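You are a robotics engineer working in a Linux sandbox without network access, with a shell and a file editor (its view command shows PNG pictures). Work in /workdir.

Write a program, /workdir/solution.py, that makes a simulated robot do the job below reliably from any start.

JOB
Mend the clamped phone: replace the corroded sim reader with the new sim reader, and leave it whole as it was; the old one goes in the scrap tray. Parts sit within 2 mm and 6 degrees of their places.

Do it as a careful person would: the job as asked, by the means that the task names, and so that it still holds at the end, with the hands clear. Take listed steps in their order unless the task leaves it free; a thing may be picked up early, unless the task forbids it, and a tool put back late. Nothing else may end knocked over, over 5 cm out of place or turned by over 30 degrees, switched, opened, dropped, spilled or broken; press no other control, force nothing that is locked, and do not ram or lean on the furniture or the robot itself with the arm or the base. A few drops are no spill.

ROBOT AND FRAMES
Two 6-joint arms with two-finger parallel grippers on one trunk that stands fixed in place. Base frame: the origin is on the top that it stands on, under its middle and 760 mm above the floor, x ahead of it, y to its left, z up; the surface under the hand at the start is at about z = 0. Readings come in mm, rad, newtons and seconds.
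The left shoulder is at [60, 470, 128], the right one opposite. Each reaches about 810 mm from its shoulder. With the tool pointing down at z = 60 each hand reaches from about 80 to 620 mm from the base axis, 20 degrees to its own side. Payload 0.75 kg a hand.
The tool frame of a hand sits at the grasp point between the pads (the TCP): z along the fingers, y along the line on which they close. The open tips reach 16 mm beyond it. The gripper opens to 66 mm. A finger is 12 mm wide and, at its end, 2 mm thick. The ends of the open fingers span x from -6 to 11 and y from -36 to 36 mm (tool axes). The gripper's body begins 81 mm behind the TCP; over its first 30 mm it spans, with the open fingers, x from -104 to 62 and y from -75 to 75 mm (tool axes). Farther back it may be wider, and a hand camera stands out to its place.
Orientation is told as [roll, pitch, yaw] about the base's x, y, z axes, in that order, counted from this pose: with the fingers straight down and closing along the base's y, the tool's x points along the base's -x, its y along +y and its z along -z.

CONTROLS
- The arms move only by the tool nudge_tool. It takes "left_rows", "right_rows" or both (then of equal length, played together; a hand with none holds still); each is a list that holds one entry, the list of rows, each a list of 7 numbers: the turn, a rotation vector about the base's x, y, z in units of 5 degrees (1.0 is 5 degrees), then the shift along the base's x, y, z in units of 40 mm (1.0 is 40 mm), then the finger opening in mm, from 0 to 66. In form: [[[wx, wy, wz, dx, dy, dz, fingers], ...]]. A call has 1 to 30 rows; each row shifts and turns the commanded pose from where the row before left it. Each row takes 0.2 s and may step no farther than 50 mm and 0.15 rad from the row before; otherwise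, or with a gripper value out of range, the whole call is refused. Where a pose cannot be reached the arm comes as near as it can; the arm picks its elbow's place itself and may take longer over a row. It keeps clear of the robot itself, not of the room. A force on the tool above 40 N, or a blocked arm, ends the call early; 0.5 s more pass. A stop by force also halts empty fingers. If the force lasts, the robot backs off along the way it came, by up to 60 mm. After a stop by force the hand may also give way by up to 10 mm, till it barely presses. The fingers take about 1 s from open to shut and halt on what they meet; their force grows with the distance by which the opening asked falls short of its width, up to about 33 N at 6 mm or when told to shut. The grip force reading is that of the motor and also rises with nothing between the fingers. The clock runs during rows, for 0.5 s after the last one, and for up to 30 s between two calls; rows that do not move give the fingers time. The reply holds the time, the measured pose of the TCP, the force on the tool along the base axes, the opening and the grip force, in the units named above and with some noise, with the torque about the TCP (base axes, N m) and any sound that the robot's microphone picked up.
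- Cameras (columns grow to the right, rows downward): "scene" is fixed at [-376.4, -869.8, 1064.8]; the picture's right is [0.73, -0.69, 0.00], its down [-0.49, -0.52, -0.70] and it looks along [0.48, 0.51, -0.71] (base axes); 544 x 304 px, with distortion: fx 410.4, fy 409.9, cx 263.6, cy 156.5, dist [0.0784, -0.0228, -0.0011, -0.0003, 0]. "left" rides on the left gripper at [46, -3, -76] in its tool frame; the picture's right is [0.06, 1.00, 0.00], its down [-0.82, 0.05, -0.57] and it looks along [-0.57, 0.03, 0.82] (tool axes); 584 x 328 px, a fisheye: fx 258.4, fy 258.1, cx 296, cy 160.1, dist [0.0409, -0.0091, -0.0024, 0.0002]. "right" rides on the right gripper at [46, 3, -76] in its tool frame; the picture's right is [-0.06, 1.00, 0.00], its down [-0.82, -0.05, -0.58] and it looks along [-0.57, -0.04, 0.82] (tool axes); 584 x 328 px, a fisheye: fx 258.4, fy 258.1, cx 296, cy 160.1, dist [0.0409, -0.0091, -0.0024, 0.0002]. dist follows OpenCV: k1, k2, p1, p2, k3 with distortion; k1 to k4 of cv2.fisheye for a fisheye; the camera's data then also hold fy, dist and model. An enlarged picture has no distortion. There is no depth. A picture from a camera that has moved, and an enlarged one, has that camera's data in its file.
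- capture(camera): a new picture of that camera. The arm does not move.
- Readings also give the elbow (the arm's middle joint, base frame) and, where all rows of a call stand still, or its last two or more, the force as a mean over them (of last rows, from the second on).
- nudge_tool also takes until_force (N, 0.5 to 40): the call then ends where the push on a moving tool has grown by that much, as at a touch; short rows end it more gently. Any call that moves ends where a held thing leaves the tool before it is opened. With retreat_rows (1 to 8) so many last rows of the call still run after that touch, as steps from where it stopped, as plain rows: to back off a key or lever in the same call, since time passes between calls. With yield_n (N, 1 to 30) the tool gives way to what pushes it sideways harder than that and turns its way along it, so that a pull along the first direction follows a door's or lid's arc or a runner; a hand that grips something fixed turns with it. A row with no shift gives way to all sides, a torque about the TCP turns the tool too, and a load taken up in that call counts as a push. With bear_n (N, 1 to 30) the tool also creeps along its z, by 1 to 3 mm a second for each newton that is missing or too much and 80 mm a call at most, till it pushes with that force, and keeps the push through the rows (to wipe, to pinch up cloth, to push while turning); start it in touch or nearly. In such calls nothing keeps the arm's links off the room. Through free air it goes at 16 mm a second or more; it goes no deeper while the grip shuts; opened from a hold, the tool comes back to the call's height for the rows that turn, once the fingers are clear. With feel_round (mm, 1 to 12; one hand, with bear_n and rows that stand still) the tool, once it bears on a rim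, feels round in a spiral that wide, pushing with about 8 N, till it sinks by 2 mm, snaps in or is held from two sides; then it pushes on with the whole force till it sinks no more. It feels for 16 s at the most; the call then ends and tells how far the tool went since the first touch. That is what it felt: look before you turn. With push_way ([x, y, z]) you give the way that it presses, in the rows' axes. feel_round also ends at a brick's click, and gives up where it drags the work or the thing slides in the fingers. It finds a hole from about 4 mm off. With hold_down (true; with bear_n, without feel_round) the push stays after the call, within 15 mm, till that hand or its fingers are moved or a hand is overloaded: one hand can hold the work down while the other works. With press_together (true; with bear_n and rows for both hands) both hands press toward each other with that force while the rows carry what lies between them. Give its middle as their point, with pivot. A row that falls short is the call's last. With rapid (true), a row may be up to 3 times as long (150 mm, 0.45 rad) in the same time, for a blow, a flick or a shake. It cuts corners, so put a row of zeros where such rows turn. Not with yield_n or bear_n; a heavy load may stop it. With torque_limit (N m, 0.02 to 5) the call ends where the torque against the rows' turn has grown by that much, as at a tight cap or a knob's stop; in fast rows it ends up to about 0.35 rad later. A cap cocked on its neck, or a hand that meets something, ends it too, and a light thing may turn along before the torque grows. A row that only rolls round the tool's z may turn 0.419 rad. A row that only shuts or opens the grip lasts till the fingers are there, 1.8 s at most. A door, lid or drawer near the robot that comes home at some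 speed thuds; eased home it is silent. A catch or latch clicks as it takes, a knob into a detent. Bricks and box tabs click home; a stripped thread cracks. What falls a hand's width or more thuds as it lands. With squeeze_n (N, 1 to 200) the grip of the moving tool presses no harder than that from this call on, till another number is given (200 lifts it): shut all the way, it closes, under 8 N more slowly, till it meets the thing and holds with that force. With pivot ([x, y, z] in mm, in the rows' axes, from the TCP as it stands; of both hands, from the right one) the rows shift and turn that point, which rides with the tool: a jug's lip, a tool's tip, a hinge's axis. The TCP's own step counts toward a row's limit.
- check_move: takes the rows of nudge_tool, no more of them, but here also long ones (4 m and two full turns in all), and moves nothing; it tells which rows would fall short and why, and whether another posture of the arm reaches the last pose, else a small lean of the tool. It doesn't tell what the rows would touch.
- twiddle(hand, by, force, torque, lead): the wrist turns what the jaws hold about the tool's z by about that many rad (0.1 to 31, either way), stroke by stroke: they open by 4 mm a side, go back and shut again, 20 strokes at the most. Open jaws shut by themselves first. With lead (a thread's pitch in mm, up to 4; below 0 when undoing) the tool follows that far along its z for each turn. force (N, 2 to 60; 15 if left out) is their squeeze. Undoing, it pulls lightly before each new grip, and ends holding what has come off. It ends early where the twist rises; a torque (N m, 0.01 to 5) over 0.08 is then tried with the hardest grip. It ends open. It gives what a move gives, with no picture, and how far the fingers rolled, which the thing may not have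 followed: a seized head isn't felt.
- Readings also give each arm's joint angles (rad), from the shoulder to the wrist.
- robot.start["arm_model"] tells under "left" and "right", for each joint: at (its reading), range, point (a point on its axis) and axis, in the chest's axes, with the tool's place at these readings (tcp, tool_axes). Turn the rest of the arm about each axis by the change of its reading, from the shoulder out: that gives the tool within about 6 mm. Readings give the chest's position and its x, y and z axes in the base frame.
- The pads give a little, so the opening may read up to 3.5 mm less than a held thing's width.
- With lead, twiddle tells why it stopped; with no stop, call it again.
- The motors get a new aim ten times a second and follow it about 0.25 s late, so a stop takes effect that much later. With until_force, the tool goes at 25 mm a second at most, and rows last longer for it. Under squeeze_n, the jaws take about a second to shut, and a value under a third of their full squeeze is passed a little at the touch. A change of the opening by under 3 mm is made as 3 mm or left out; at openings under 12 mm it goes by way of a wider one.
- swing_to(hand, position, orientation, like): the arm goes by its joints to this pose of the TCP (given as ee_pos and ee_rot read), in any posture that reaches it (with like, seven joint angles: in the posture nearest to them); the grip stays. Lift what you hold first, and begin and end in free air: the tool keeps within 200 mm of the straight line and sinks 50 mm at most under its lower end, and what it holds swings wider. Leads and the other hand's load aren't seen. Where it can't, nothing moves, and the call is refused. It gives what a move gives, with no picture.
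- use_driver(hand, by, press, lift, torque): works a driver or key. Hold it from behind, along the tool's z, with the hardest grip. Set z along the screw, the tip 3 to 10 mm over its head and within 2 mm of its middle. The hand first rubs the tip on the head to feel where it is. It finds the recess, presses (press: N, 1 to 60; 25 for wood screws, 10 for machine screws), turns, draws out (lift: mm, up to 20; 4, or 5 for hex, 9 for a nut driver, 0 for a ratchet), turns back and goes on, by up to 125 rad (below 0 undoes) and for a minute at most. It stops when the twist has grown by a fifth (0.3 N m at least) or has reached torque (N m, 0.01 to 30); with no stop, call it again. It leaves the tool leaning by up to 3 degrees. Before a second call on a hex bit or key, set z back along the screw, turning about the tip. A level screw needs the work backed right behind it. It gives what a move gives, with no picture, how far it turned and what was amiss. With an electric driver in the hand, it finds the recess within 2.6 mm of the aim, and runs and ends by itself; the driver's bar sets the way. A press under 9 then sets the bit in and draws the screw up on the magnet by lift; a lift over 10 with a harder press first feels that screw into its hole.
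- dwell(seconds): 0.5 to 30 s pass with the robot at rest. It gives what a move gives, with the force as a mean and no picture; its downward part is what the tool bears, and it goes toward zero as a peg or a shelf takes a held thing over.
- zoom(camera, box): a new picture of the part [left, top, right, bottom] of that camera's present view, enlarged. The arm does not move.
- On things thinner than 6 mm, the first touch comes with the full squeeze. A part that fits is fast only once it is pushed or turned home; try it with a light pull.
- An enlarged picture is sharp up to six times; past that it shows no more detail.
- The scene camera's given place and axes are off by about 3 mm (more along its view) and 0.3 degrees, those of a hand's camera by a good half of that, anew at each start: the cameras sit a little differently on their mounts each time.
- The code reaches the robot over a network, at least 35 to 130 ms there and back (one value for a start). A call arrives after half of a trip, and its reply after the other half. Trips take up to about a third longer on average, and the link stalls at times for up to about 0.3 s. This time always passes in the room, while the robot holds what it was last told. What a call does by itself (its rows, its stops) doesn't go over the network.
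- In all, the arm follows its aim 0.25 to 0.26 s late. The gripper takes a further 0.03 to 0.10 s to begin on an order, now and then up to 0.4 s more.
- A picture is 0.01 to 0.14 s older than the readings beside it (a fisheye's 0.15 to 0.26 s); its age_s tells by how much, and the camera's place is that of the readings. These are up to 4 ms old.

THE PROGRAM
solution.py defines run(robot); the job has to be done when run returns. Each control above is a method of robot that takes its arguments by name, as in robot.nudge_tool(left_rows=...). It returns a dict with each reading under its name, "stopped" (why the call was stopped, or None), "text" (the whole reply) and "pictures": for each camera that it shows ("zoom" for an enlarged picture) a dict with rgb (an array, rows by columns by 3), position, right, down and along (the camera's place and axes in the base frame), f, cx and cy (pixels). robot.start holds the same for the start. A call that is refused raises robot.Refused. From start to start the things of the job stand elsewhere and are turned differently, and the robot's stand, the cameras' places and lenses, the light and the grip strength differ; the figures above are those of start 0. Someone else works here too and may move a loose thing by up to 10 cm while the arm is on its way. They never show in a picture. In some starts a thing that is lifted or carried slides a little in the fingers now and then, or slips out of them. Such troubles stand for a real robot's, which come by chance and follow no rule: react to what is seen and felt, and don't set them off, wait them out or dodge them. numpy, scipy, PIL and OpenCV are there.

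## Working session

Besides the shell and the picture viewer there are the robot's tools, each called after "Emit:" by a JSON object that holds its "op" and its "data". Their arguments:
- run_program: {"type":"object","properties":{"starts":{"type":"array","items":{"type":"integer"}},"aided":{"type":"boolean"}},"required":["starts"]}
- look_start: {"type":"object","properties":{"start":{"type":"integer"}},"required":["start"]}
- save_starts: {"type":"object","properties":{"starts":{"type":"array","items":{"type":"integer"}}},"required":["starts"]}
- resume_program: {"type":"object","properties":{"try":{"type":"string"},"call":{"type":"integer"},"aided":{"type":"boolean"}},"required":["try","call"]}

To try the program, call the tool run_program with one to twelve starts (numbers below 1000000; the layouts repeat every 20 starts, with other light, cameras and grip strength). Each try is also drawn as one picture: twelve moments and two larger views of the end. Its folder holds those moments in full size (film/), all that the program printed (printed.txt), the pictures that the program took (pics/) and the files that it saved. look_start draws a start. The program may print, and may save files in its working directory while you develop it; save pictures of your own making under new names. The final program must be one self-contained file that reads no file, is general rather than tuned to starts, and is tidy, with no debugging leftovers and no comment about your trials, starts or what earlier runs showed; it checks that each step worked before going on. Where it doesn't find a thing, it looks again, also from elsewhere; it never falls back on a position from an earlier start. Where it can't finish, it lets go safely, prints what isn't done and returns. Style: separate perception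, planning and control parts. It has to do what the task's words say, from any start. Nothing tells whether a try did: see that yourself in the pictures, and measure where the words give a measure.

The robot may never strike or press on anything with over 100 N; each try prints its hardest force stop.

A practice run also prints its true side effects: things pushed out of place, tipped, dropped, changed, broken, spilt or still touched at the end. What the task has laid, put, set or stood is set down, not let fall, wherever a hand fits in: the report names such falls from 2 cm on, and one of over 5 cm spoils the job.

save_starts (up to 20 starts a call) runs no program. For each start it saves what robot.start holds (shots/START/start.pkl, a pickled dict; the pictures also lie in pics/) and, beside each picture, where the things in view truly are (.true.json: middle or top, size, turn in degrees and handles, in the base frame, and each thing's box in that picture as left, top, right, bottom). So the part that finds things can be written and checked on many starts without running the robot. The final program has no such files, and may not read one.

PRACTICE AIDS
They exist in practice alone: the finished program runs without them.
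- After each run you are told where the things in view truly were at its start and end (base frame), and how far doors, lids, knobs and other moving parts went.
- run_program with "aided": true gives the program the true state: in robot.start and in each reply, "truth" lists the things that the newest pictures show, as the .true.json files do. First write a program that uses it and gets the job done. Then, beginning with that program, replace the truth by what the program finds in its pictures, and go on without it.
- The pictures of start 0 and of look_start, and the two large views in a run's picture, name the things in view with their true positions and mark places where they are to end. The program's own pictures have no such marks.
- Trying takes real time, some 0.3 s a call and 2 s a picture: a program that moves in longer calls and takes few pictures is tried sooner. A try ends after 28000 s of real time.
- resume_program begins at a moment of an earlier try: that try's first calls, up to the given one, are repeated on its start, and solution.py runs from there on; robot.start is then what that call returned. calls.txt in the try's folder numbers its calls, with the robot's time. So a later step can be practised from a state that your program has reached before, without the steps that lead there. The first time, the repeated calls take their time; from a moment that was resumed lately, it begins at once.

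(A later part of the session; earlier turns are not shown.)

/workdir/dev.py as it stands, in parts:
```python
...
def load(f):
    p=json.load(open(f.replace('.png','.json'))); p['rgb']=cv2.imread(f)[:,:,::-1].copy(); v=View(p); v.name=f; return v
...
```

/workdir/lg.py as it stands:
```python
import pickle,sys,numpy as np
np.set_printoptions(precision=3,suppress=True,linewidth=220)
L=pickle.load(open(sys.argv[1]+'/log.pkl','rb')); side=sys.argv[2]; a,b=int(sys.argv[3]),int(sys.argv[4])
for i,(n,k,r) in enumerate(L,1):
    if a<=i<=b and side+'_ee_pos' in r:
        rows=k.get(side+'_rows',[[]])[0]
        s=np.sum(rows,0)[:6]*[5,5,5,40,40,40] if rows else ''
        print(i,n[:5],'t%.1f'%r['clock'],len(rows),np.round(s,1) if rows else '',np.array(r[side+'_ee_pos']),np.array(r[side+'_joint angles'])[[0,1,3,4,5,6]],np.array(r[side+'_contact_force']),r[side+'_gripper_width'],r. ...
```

```bash
cd /workdir && ls runs runs/026_start0 | head -80; cat runs/026_start0/trace.txt | cut -c1-200 | head -330
```

```text
runs:
002_start9
003_start1
004_start0
005_start0
006_start0
007_start0
008_start0
009_start0
010_start0
011_start0
012_start0
013_start0
014_start0
015_start0
016_start0
016_start1
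017_start7
018_start0
019_start0
020_start0
021_start0
022_start0
023_start0
024_start0
024_start1
024_start2
025_start0
025_start1
026_start0
027_start0

runs/026_start0:
calls.txt
film
film.png
log.pkl
m001.jpg
m002.jpg
m003.jpg
m004.jpg
m005.jpg
m006.jpg
m007.jpg
m008.jpg
m009.jpg
m010.jpg
m011.jpg
m012.jpg
m013.jpg
m014.jpg
m015.jpg
m016.jpg
m017.jpg
m018.jpg
m019.jpg
m020.jpg
m021.jpg
m021.pkl
m022.jpg
m022.pkl
m023.jpg
m024.jpg
m025.jpg
m026.jpg
m027.jpg
m028.jpg
m029.jpg
m030.jpg
m031.jpg
m032.jpg
m033.jpg
m034.jpg
m035.jpg
m036.jpg
m037.jpg
m038.jpg
m038.pkl
pics
printed.txt
#0 run
  #0 survey_bench
    #2 rest left
    #3 find right phone <320.0 -20.0 0.0 yaw -90.0 tilt 0.0> (8,8,12,0.06,0.06,0.10)
      m001 phone 250 0.88 [7.11 -1.29 -8.24 | -3.2 2.1 0.0]
      m002 phone 281 1.0 [-7.03 1.33 -8.10 | 3.2 -2.2 0.0]
           survey [277.88  20.05] -85.86 [-0.   -0.29 -0.15  3.92  0.65  0.31] <277.9 20.0 -0.0 yaw -85.9 tilt 0.0>
    fingers right 0.96 [-3.36 -0.47  2.29]
    m003 phone 263 0.96 [2.26 1.49 0.82 | -0.4 -0.2 -0.2]
         survey [281.48  22.96] -85.88 [ 0.04  0.49 -1.31  3.78  0.76  0.29] <281.7 22.2 0.2 yaw -86.0 tilt 0.1>
    m004 phone 289 0.99 [1.89 0.70 0.46 | 0.5 0.2 0.2]
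         survey [282.3   19.98] -85.91 [ 0.01  0.62 -1.46  3.82  0.95  0.37] <282.4 20.0 0.3 yaw -85.9 tilt 0.3>
    m005 phone 269 0.96 [-0.74 0.26 -0.36 | -0.1 -0.2 -0.2]
         survey [282.14  19.24] -86.37 [-0.03  0.32 -0.93  3.85  0.72  0.66] <282.2 19.5 -0.1 yaw -86.5 tilt 0.1>
    #17 rest right
    #18 find left phone <282.2 19.5 -0.1 yaw -86.5 tilt 0.1> (8,8,12,0.06,0.06,0.10)
      m006 phone 235 0.83 [0.11 -0.54 3.13 | -0.7 2.3 -0.0]
      m007 phone 288 1.0 [-0.10 0.54 3.13 | 0.7 -2.3 -0.0]
           survey [293.48  13.74] -87.86 [-0.7  -0.38  0.59 -0.52  2.1   0.71] <293.5 13.7 0.0 yaw -87.9 tilt 0.0>
    fingers left 0.93 [-1.93  1.7  -1.75]
    m008 phone 250 0.95 [-1.56 -2.87 -2.03 | -0.2 -0.2 -0.1]
         survey [287.4   16.47] -87.54 [-0.31 -0.9   1.17 -0.72  2.1   1.52] <287.4 16.4 -0.7 yaw -87.6 tilt 0.2>
    m009 phone 299 1.0 [0.36 1.02 0.01 | 0.3 0.1 0.0]
         survey [287.83  16.62] -87.63 [-0.36 -0.93  1.15 -0.64  2.2   1.36] <288.2 16.4 -0.3 yaw -87.6 tilt 0.1>
    m010 phone 258 0.95 [-1.06 -0.58 0.58 | -0.2 -0.0 0.1]
         survey [289.12  16.4 ] -87.8 [-0.45 -0.68  0.75 -0.67  2.34  1.08] <289.0 16.8 0.2 yaw -87.7 tilt 0.1>
  #32 hold_down
    send left [291.06  28.25  73.6 ] F [ 2.9 -2.8  3. ] w 59.0 cmd-read [-0.18 -3.34 -0.18] L 3.0  
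    m011 phone 219 0.85 [0.54 1.33 -1.28 | -0.5 0.3 0.2]
         survey [293.7   14.41] -87.95 [-0.71 -0.31  0.13 -0.64  2.59  0.36] <293.7 14.4 -0.1 yaw -88.0 tilt 0.1>
    go left ok 2 steps <292.4 52.4 19.8 yaw 92.0 tilt 44.7> [-0.36 0.58 -0.11 | 0.3 -0.4 -0.2] [-4.5  5.7  2.6]
    send left [298.95  40.47  19.32] F [-4.8  3.7 19.5] w 59.0 cmd-read [-1.18  6.45  0.76] L 19.5 18 18
  #41 take_out cover
    send right [ 300.49 -198.32  159.21] F [ 0.   0.8 -1.2] w 60.1 cmd-read [-0.95  1.92 -0.35] L 21.8 18 
    m012 phone 215 0.96 [-1.17 0.87 0.48 | -0.2 0.2 -0.3]
         survey [294.65  15.61] -88.26 [-1.33  0.42 -1.08  3.73  0.78  1.17] <294.6 15.7 0.2 yaw -88.3 tilt 0.3>
    #45 grip right cover <294.9 9.6 29.3 yaw 91.7 tilt 0.3>
      go right ok 1 steps <294.9 9.6 29.3 yaw 91.7 tilt 0.3> [0.37 -0.60 0.49 | -0.0 0.0 0.1] [-3.3 -5.3  1.2]
      send right [294.45   9.48  29.76] F [1.  3.2 5.7] w 46.8 cmd-read [ 3.82  2.85 -0.41] L 22.1 18 
    !! [49 t=97] None ['heard: pop']
    send right [294.77   9.49  36.53] F [ 1.3  3.7 -5. ] w 46.8 cmd-read [ 4.67  5.27 13.98] L 22.2 18 
    send right [295.13  10.13  42.69] F [ 2.1  5.2 -5.7] w 46.8 cmd-read [ 4.46  4.92 15.15] L 21.7 18 
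    send right [295.84  10.98  49.22] F [ 0.8  0.5 -5.7] w 46.8 cmd-read [ 3.85  4.28 15.76] L 21.9 18 
    #51 lift right
      m013 cover 119 0.98 [0.04 0.10 -0.51 | 0.6 -0.2 -0.2]
           tip in part [ 5.98 -0.01  5.99] [-0.57  0.16  0.24]
  #53 free_spot cover (right)
    -> <197.7 -87.3 0.0 yaw -88.3 tilt 0.0>
  #53 set_down right <197.7 -87.3 0.0 yaw -88.3 tilt 0.0>
    send right [197.96 -95.52   6.12] F [-2.9 -7.8  4.3] w 46.8 cmd-read [ 2.36  4.95 -4.37] L 20.5 18 
    #58 release right
      send right [198.63 -95.67   3.84] F [-2.6 -6.8  0. ] w 56.9 cmd-read [ 1.67  5.06 -2.14] L 21.2 18 
    m014 cover 139 1.0 [1.73 0.90 -0.20 | 0.1 0.5 0.5]
  #62 take_out battery
    send right [201.08 -94.2   33.71] F [-1.  -1.3 -3.9] w 47.9 cmd-read [1.88 6.25 5.04] L 20.6 18 
    m015 phone 184 0.94 [0.05 0.73 -0.08 | 0.1 0.1 0.0]
         survey [295.17  15.4 ] -88.26 [-1.29  0.42 -1.08  3.67  0.83  1.24] <295.2 15.5 0.1 yaw -88.3 tilt 0.3>
    #67 grip right battery <295.4 8.3 32.1 yaw 91.7 tilt 0.3>
      go right ok 1 steps <295.4 8.3 32.1 yaw 91.7 tilt 0.3> [-0.82 -0.90 0.27 | -0.3 0.1 -0.1] [ -4.9 -11.6  -1.4]
      send right [294.62   7.45  32.41] F [-3.4 -6.7  1.7] w 34.9 cmd-read [ 3.62  4.12 -0.58] L 20.2 18 
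    send right [294.91   7.74  33.61] F [-0.1 -0.5 -8.6] w 34.9 cmd-read [ 4.65  6.56 19.24] L 21.4 18 
    send right [295.56   9.42  40.77] F [ 2.8  5.6 -4.4] w 34.9 cmd-read [ 3.97  4.7  16.11] L 20.2 18 
    send right [296.38  11.08  47.7 ] F [ 0.2  0.1 -5.7] w 34.9 cmd-read [ 3.74  4.25 15.61] L 23.2 18 
    #73 lift right
      m016 battery 75 1.0 [-0.56 -0.02 -0.33 | 0.2 0.0 0.0]
           tip in part [0.56 0.03 2.8 ] [-0.17 -0.04 -0.04]
  #75 free_spot battery (right)
    -> <194.6 32.4 0.0 yaw -88.3 tilt 0.0>
  #75 set_down right <194.6 32.4 0.0 yaw -88.3 tilt 0.0>
    send right [194.66  31.4    3.57] F [-0.9 -2.   2.9] w 34.9 cmd-read [ 2.54  3.48 -2.81] L 22.9 18 
    #80 release right
      send right [195.25  30.85   1.86] F [-2.6 -9.2  0.5] w 44.6 cmd-read [ 1.96  4.05 -1.09] L 21.7 18 
    m017 battery 86 1.0 [0.34 0.74 -0.47 | -0.2 0.3 -0.4]
  #84 take_out old SIM reader
    send right [193.02  32.22  29.34] F [-0.2  0.6 -4.4] w 27.7 cmd-read [ 2.37  5.84 12.6 ] L 22.3 18 
    m018 phone 122 0.9 [-0.34 0.12 0.02 | -0.0 -0.0 0.0]
         survey [295.21  15.67] -88.27 [-1.27  0.42 -1.08  3.65  0.85  1.27] <295.2 15.7 0.1 yaw -88.2 tilt 0.2>
    #89 grip right old SIM reader <295.5 8.6 27.9 yaw 91.8 tilt 0.2>
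      go right ok 1 steps <295.5 8.6 27.9 yaw 91.8 tilt 0.2> [0.30 0.56 -0.24 | -0.3 0.1 0.2] [-0.3 -0.8  1.7]
      send right [294.71  10.96  26.81] F [0.9 3.  2.8] w 14.8 cmd-read [4.12 1.34 0.8 ] L 21.5 18 
    !! [94 t=188] None ['heard: pop']
    send right [295.97  10.4   35.91] F [ 4.5 10.2 -2.3] w 14.8 cmd-read [ 4.04  4.4  12.76] L 22.4 18 
    #94 lift right
      m019 old SIM reader 85 0.94 [2.56 -0.03 -0.04 | -0.2 0.1 -0.2]
           tip in part [-2.56  0.02  1.75] [ 0.17 -0.05  0.2 ]
  #97 let_go_of_clamp
  #100 rest left
  #101 find right scrap tray <299.8 -134.2 9.6 yaw -88.2 tilt 0.2>
    m020 old SIM reader 90 1.0 [0.06 -0.03 -0.09 | -0.0 -0.2 0.0]
         tip in part [-2.61  0.05  1.85] [0.2  0.17 0.17]
    m021 scrap tray NO MATCH
    m022 scrap tray NO MATCH
    m023 old SIM reader 90 1.0 [0.02 -0.02 -0.07 | -0.0 -0.2 -0.0]
         tip in part [-2.62  0.06  1.92] [0.24 0.33 0.19]
    m024 scrap tray 73 1.0 [-0.50 1.41 4.43 | -1.0 0.6 -0.3]
    m025 scrap tray 73 1.0 [0.50 -1.41 4.43 | 1.0 -0.6 -0.3]
  #109 set_down right <279.5 -182.0 18.0 yaw -88.2 tilt 0.0>
    send right [ 278.26 -181.6    19.78] F [-5.3 -6.   1. ] w 14.8 cmd-read [ 3.83  3.78 -3.74] L -1.0  
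    #112 release right
      send right [ 278.21 -181.49   19.25] F [-2.6 -3.6  0.9] w 24.8 cmd-read [ 3.86  3.68 -3.22] L -1.0  
    m026 old SIM reader 89 0.99 [1.92 -0.51 -0.26 | -0.3 0.2 0.3]
  #117 rest right
  #119 find left new SIM reader <290.6 165.6 10.5 yaw -88.2 tilt 0.2>
    m027 new SIM reader 69 0.96 [0.62 -0.36 1.65 | 0.1 0.3 1.8]
    m028 new SIM reader 69 0.96 [5.96 -0.36 14.31 | 0.1 0.5 1.8]
    m029 new SIM reader 69 0.96 [-4.71 0.13 -10.97 | 0.1 0.1 1.8]
  #123 install new SIM reader
    #123 choose_grip new SIM reader (right,left) <295.5 8.6 25.1 yaw -88.2 tilt 0.2>
      -> (left,0.00)
    #123 rest right
    #123 pick_up left new SIM reader 0.00
      send left [297.25 201.81 122.59] F [-1.1  0.9  1.8] w 29.9 cmd-read [ 4.53 -8.41 24.14] L 1.8  
      m030 new SIM reader 68 0.94 [-0.78 0.39 0.15 | 0.1 -0.1 0.0]
      #128 grip left new SIM reader <291.4 176.0 20.0 yaw 91.9 tilt 0.0>
        go left ok 3 steps <291.4 176.0 20.0 yaw 91.9 tilt 0.0> [0.84 0.33 -0.27 | 0.1 0.1 0.2] [-5.1  7.   0.2]
        send left [292.62 176.41  19.84] F [-2.8  4.2  0.1] w 14.8 cmd-read [  4.99 -10.64  27.45] L 0.1  
      #133 lift left
        m031 new SIM reader 62 0.91 [1.15 0.03 0.52 | 0.1 0.3 0.1]
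             tip in part [-1.14 -0.03  2.12] [-0.08  0.16 -0.06]
    #137 lower_into_seat left
      m032 new SIM reader 63 0.95 [-0.13 -0.06 0.16 | 0.0 -0.2 0.0]
           tip in part [-1.    0.03  1.96] [-0.11  0.39 -0.09]
      m033 phone 125 0.98 [-0.89 -2.29 0.62 | -0.0 0.2 0.0]
           survey [293.63  15.86] -88.22 [-0.75 -0.2  -0.   -0.62  2.54  0.32] <293.6 16.0 0.3 yaw -88.2 tilt 0.4>
      go left ok 2 steps <293.9 9.6 33.1 yaw 91.7 tilt 0.3> [-1.06 -0.16 -0.48 | 0.1 0.2 -0.1] [-5.4 11.6 -0.2]
      m034 new SIM reader 63 0.95 [-0.07 -0.02 0.10 | 0.1 0.1 0.1]
           tip in part [-0.93  0.05  1.87] [-0.17  0.31 -0.15]
      m035 phone 85 0.97 [0.02 0.11 -0.16 | 0.0 0.1 0.0]
           survey [293.89  15.49] -88.19 [-0.76 -0.17 -0.04 -0.61  2.48  0.34] <293.9 15.6 0.1 yaw -88.2 tilt 0.3>
      go left ok 1 steps <294.2 9.3 31.3 yaw 91.7 tilt 0.3> [0.23 -0.44 -0.07 | -0.2 -0.2 0.2] [-5.4  9.8 -0.8]
      send left [294.78   8.3   29.35] F [-7.1 12.8  3.2] w 14.8 cmd-read [ 5.91 -9.53 26.5 ] L 3.2  
      -> [0.62 -0.99 2.33 | -0.2 0.1 -0.1]
    #146 press left 20
      !! [147 t=303] None ['heard: snap']
      send left [294.96   6.99  27.16] F [-3.5  4.4 20.8] w 14.8 cmd-read [ 5.74 -8.22 28.62] L 20.8  20
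      -> snap
    #147 release left
      send left [299.85   6.69  27.04] F [ 0.1 -1.4 19.6] w 25.2 cmd-read [ 0.8  -7.87 28.65] L 19.6  
    #150 seat_error left new SIM reader
      m036 phone 137 0.99 [0.64 -0.46 0.39 | 0.0 -0.3 -0.0]
           survey [293.55  14.85] -88.17 [-0.76 -0.13 -0.07 -0.61  2.47  0.35] <293.5 14.9 0.3 yaw -88.2 tilt 0.1>
      m037 new SIM reader 69 0.96 [-0.41 -0.01 1.54 | 0.0 0.6 -0.1]
      -> [-0.41 -0.01 1.54 | 0.0 0.6 -0.1]
  #152 install battery
    #152 choose_grip battery (right,left) <293.8 7.8 30.2 yaw -88.2 tilt 0.1>
      -> (right,3.14)
    #152 rest left
    #153 pick_up right battery 3.14
      send right [ 292.34 -191.83  156.15] F [-1.3 -0.6 -0.9] w 49.7 cmd-read [ 1.23  0.7  -1.9 ] L -0.9  
      m038 battery NO MATCH
      ** raised Setback('the battery is not where it was')
    ** raised Setback('the battery is not where it was')
  ** raised Setback('the battery is not where it was')
Traceback (most recent call last):
  File "solution.py", line 1323, in run
    try: Repair(robot).run(); print('FINISHED')
         ~~~~~~~~~~~~~~~~~^^
  File "solution.py", line 1265, in g
    r = f(self, *a, **k)
  File "solution.py", line 1229, in run
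    self.install(part)
    ~~~~~~~~~~~~^^^^^^
  File "solution.py", line 1265, in g
    r = f(self, *a, **k)
  File "solution.py", line 1208, in install
    self.pick_up(hand, part, turn)
    ~~~~~~~~~~~~^^^^^^^^^^^^^^^^^^
  File "solution.py", line 1265, in g
    r = f(self, *a, **k)
  File "solution.py", line 1140, in pick_up
    raise Setback(f"the {part.name} is not where it was")
<run_path>.Setback: the battery is not where it was
```

```bash
cd /workdir && cat exp2.py; cat runs/027_start0/printed.txt | cut -c1-220 | tail -30; cat runs/026_start0/printed.txt | tail -30 | cut -c1-250; ls runs/026_start0/film runs/027_start0
```

```text
def run(robot):
    r=robot.capture(camera='right')
    for t in r['truth']:
        if any(k in str(t)[:80] for k in ('sim reader','phone battery','keypad')): print(t)
{'name': 'clamped keypad phone', 'centre': [294.0, 10.0, 19.0], 'size': [156.0, 74.0, 33.0], 'yaw': -90.0, 'tilt': 0, 'foot_top_z': [3.0, 36.0]}
{'name': 'keypad phone battery', 'centre': [223.0, 81.0, 3.0], 'size': [54.0, 36.0, 6.0], 'yaw': -91.0, 'tilt': 0, 'foot_top_z': [0.0, 6.0]}
{'name': 'new sim reader', 'centre': [294.0, 3.0, 28.0], 'size': [20.0, 16.0, 5.0], 'yaw': -90.0, 'tilt': 0, 'foot_top_z': [25.0, 30.0]}
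!! [49 t=97] None ['heard: pop']
!! [94 t=188] None ['heard: pop']
!! [147 t=303] None ['heard: snap']
** raised Setback('the battery is not where it was')
** raised Setback('the battery is not where it was')
** raised Setback('the battery is not where it was')
try: Repair(robot).run(); print('FINISHED')
r = f(self, *a, **k)
r = f(self, *a, **k)
r = f(self, *a, **k)
runs/026_start0/film:
00_0s.png
01_19s.png
02_48s.png
03_69s.png
04_90s.png
05_108s.png
06_136s.png
07_162s.png
08_195s.png
09_230s.png
10_291s.png
11_325s.png

runs/027_start0:
calls.txt
film
film.png
pics
printed.txt
solution.py
```

View /workdir/runs/026_start0/film.png

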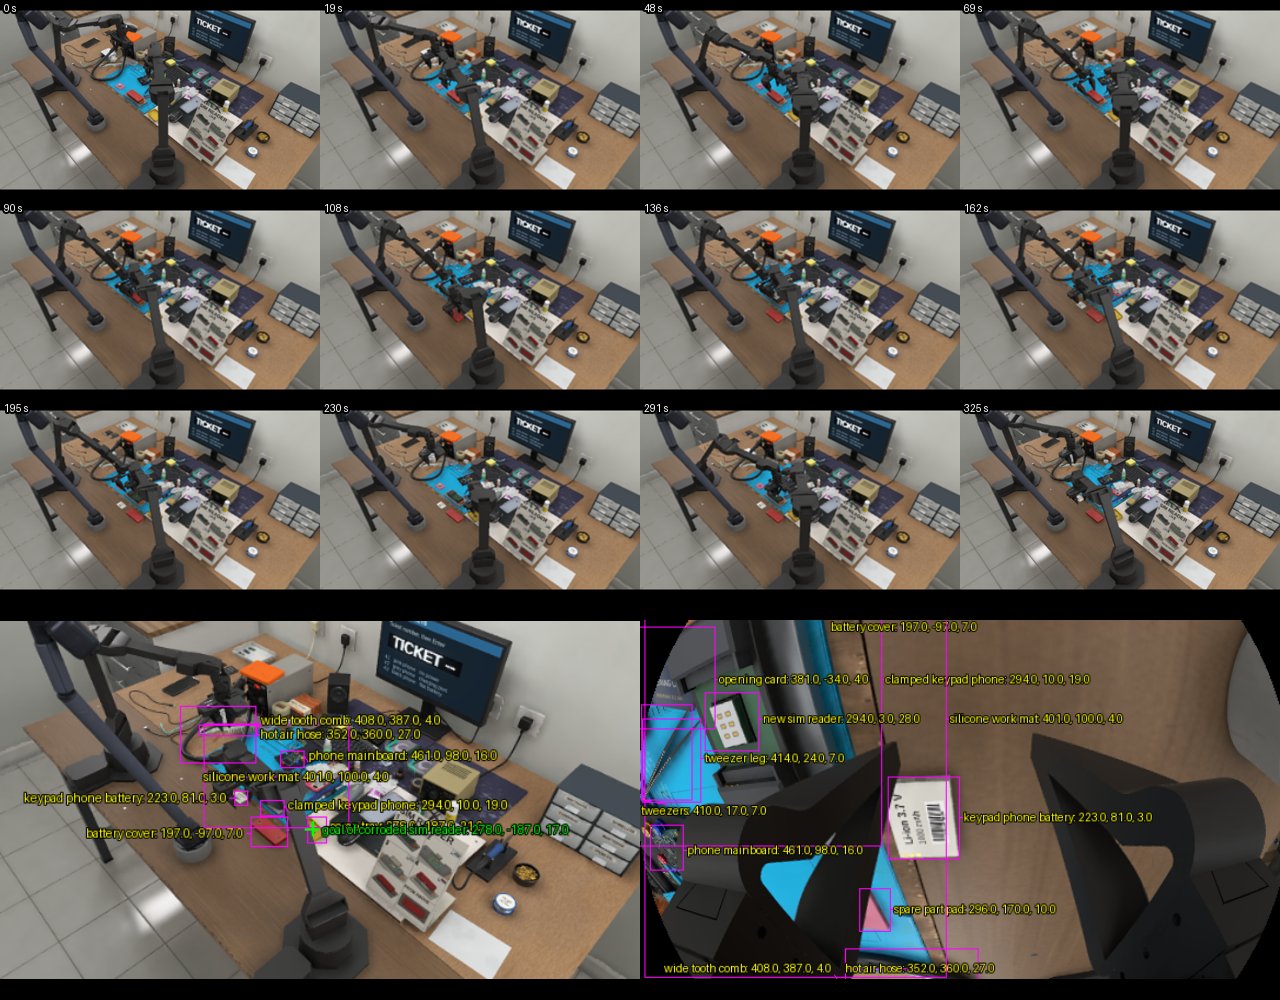

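```bash
cd /workdir && python3 - <<'E'
import json,glob,numpy as np
tall={}
for s in range(20):
    T={}
    for f in glob.glob(f'shots/{s}/**/*.true.json',recursive=True):
        d=json.load(open(f)); d=d if isinstance(d,list) else d.get('things',d)
        for t in d: T[t['name']]=t
    ph=T.get('clamped keypad phone'); n=T.get('new sim reader'); tr=T.get('scrap tray')
    print(s,ph and ph['centre'],n and (n['centre'],n['yaw']),tr and (tr['centre'],tr['yaw']))
    for k,t in T.items():
        if 'foot_top_z' not in t or 'centre' not in t: continue
        d=np.array(t['centre'][:2])-ph['centre'][:2]; r=max(t['size'][:2])/2
        if t['foot_top_z'][1]>38 and d[0]-r<200 and abs(d[1])-r<380: tall.setdefault(k,[]).append((s,*d.astype(int),*map(int,t['size'][:2]),int(t['yaw']),int(t['foot_top_z'][1])))
for k,v in tall.items(): print(k,len(v),[tuple(int(a) for a in u) for u in v[:3]])
E
python3 lg.py runs/026_start0 left 96 101 | cut -c1-220
```

```text
0 [293.0, 10.0, 19.0] ([295.0, 170.0, 18.0], -90.0) ([278.0, -187.0, 21.0], -97.0)
1 [343.0, 10.0, 19.0] ([345.0, 170.0, 18.0], -90.0) ([323.0, -189.0, 21.0], -90.0)
2 [343.0, 10.0, 19.0] ([345.0, 170.0, 18.0], -90.0) ([331.0, -182.0, 21.0], -92.0)
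3 [293.0, -40.0, 19.0] ([295.0, 120.0, 18.0], -90.0) ([280.0, -238.0, 21.0], -90.0)
4 [343.0, 10.0, 19.0] ([345.0, 170.0, 18.0], -90.0) ([330.0, -188.0, 21.0], -90.0)
5 [343.0, -90.0, 19.0] ([345.0, 70.0, 18.0], -90.0) ([330.0, -288.0, 21.0], -90.0)
6 [343.0, 10.0, 19.0] ([345.0, 170.0, 18.0], -90.0) ([319.0, -191.0, 21.0], -89.0)
7 [343.0, 10.0, 19.0] ([345.0, 170.0, 18.0], -90.0) ([335.0, -188.0, 21.0], -98.0)
8 [343.0, 10.0, 19.0] ([345.0, 170.0, 18.0], -90.0) ([319.0, -191.0, 21.0], -89.0)
9 [343.0, -40.0, 19.0] ([345.0, 120.0, 18.0], -90.0) ([334.0, -236.0, 21.0], -85.0)
10 [293.0, 10.0, 19.0] ([295.0, 170.0, 18.0], -90.0) ([280.0, -188.0, 21.0], -90.0)
11 [293.0, 10.0, 19.0] ([295.0, 170.0, 18.0], -90.0) ([271.0, -189.0, 21.0], -92.0)
12 [343.0, -40.0, 19.0] ([345.0, 120.0, 18.0], -90.0) ([335.0, -233.0, 21.0], -93.0)
13 [343.0, 10.0, 19.0] ([345.0, 170.0, 18.0], -90.0) ([330.0, -188.0, 21.0], -90.0)
14 [343.0, -40.0, 19.0] ([345.0, 120.0, 18.0], -90.0) ([333.0, -234.0, 21.0], -87.0)
15 [293.0, -40.0, 19.0] ([295.0, 120.0, 18.0], -90.0) ([280.0, -238.0, 21.0], -90.0)
16 [343.0, 10.0, 19.0] ([345.0, 170.0, 18.0], -90.0) ([319.0, -187.0, 21.0], -85.0)
17 [343.0, 10.0, 19.0] ([345.0, 170.0, 18.0], -90.0) ([330.0, -188.0, 21.0], -90.0)
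18 [343.0, 10.0, 19.0] ([345.0, 170.0, 18.0], -90.0) ([330.0, -188.0, 21.0], -90.0)
19 [343.0, 10.0, 19.0] ([345.0, 170.0, 18.0], -90.0) ([330.0, -188.0, 21.0], -90.0)
glue remover 17 [(0, 161, -184, 130, 41, 9, 44), (1, 161, -184, 130, 41, 9, 44), (2, 161, -184, 130, 41, 9, 44)]
computer mouse 18 [(0, 62, -287, 98, 53, 4, 49), (1, 62, -287, 98, 53, 4, 49), (2, 62, -287, 98, 53, 4, 49)]
96 dwell t190.7 0  [302.8  44.6  28.6] [ 0.883  0.36   2.061  1.627  0.424 -2.077] [-0.9  0.9 22. ] 59.0 
98 nudge t192.8 7 [ 2.  -0.4 -1.5 -1.5  8.3 43.6] [295.9  66.4  35.8] [ 0.873  0.291  2.072  1.22   0.435 -1.744] [ 5.4 -8.  -6.2] 59.0 
99 nudge t194.7 7 [-3.   0.4  1.2 -1.6 -6.4 34.7] [293.6  64.   66. ] [ 0.876  0.22   2.07   1.166  0.454 -1.63 ] [ 3.  -2.2 -4.7] 59.0 
100 nudge t196.5 6 [  0.5   0.5   0.2   6.   -3.  -10.6] [296.9  59.9  64.9] [ 0.873  0.236  2.056  1.192  0.457 -1.66 ] [-5.   5.7  2.5] 59.0 
101 nudge t199.7 13 [ 42.9  -1.3   2.6  -3.6 164.1 103.8] [295.8 218.6 165.4] [ 0.841 -0.063  1.857 -0.042  1.292 -0.675] [ 1.6 -1.5 -6.8] 59.0 
```

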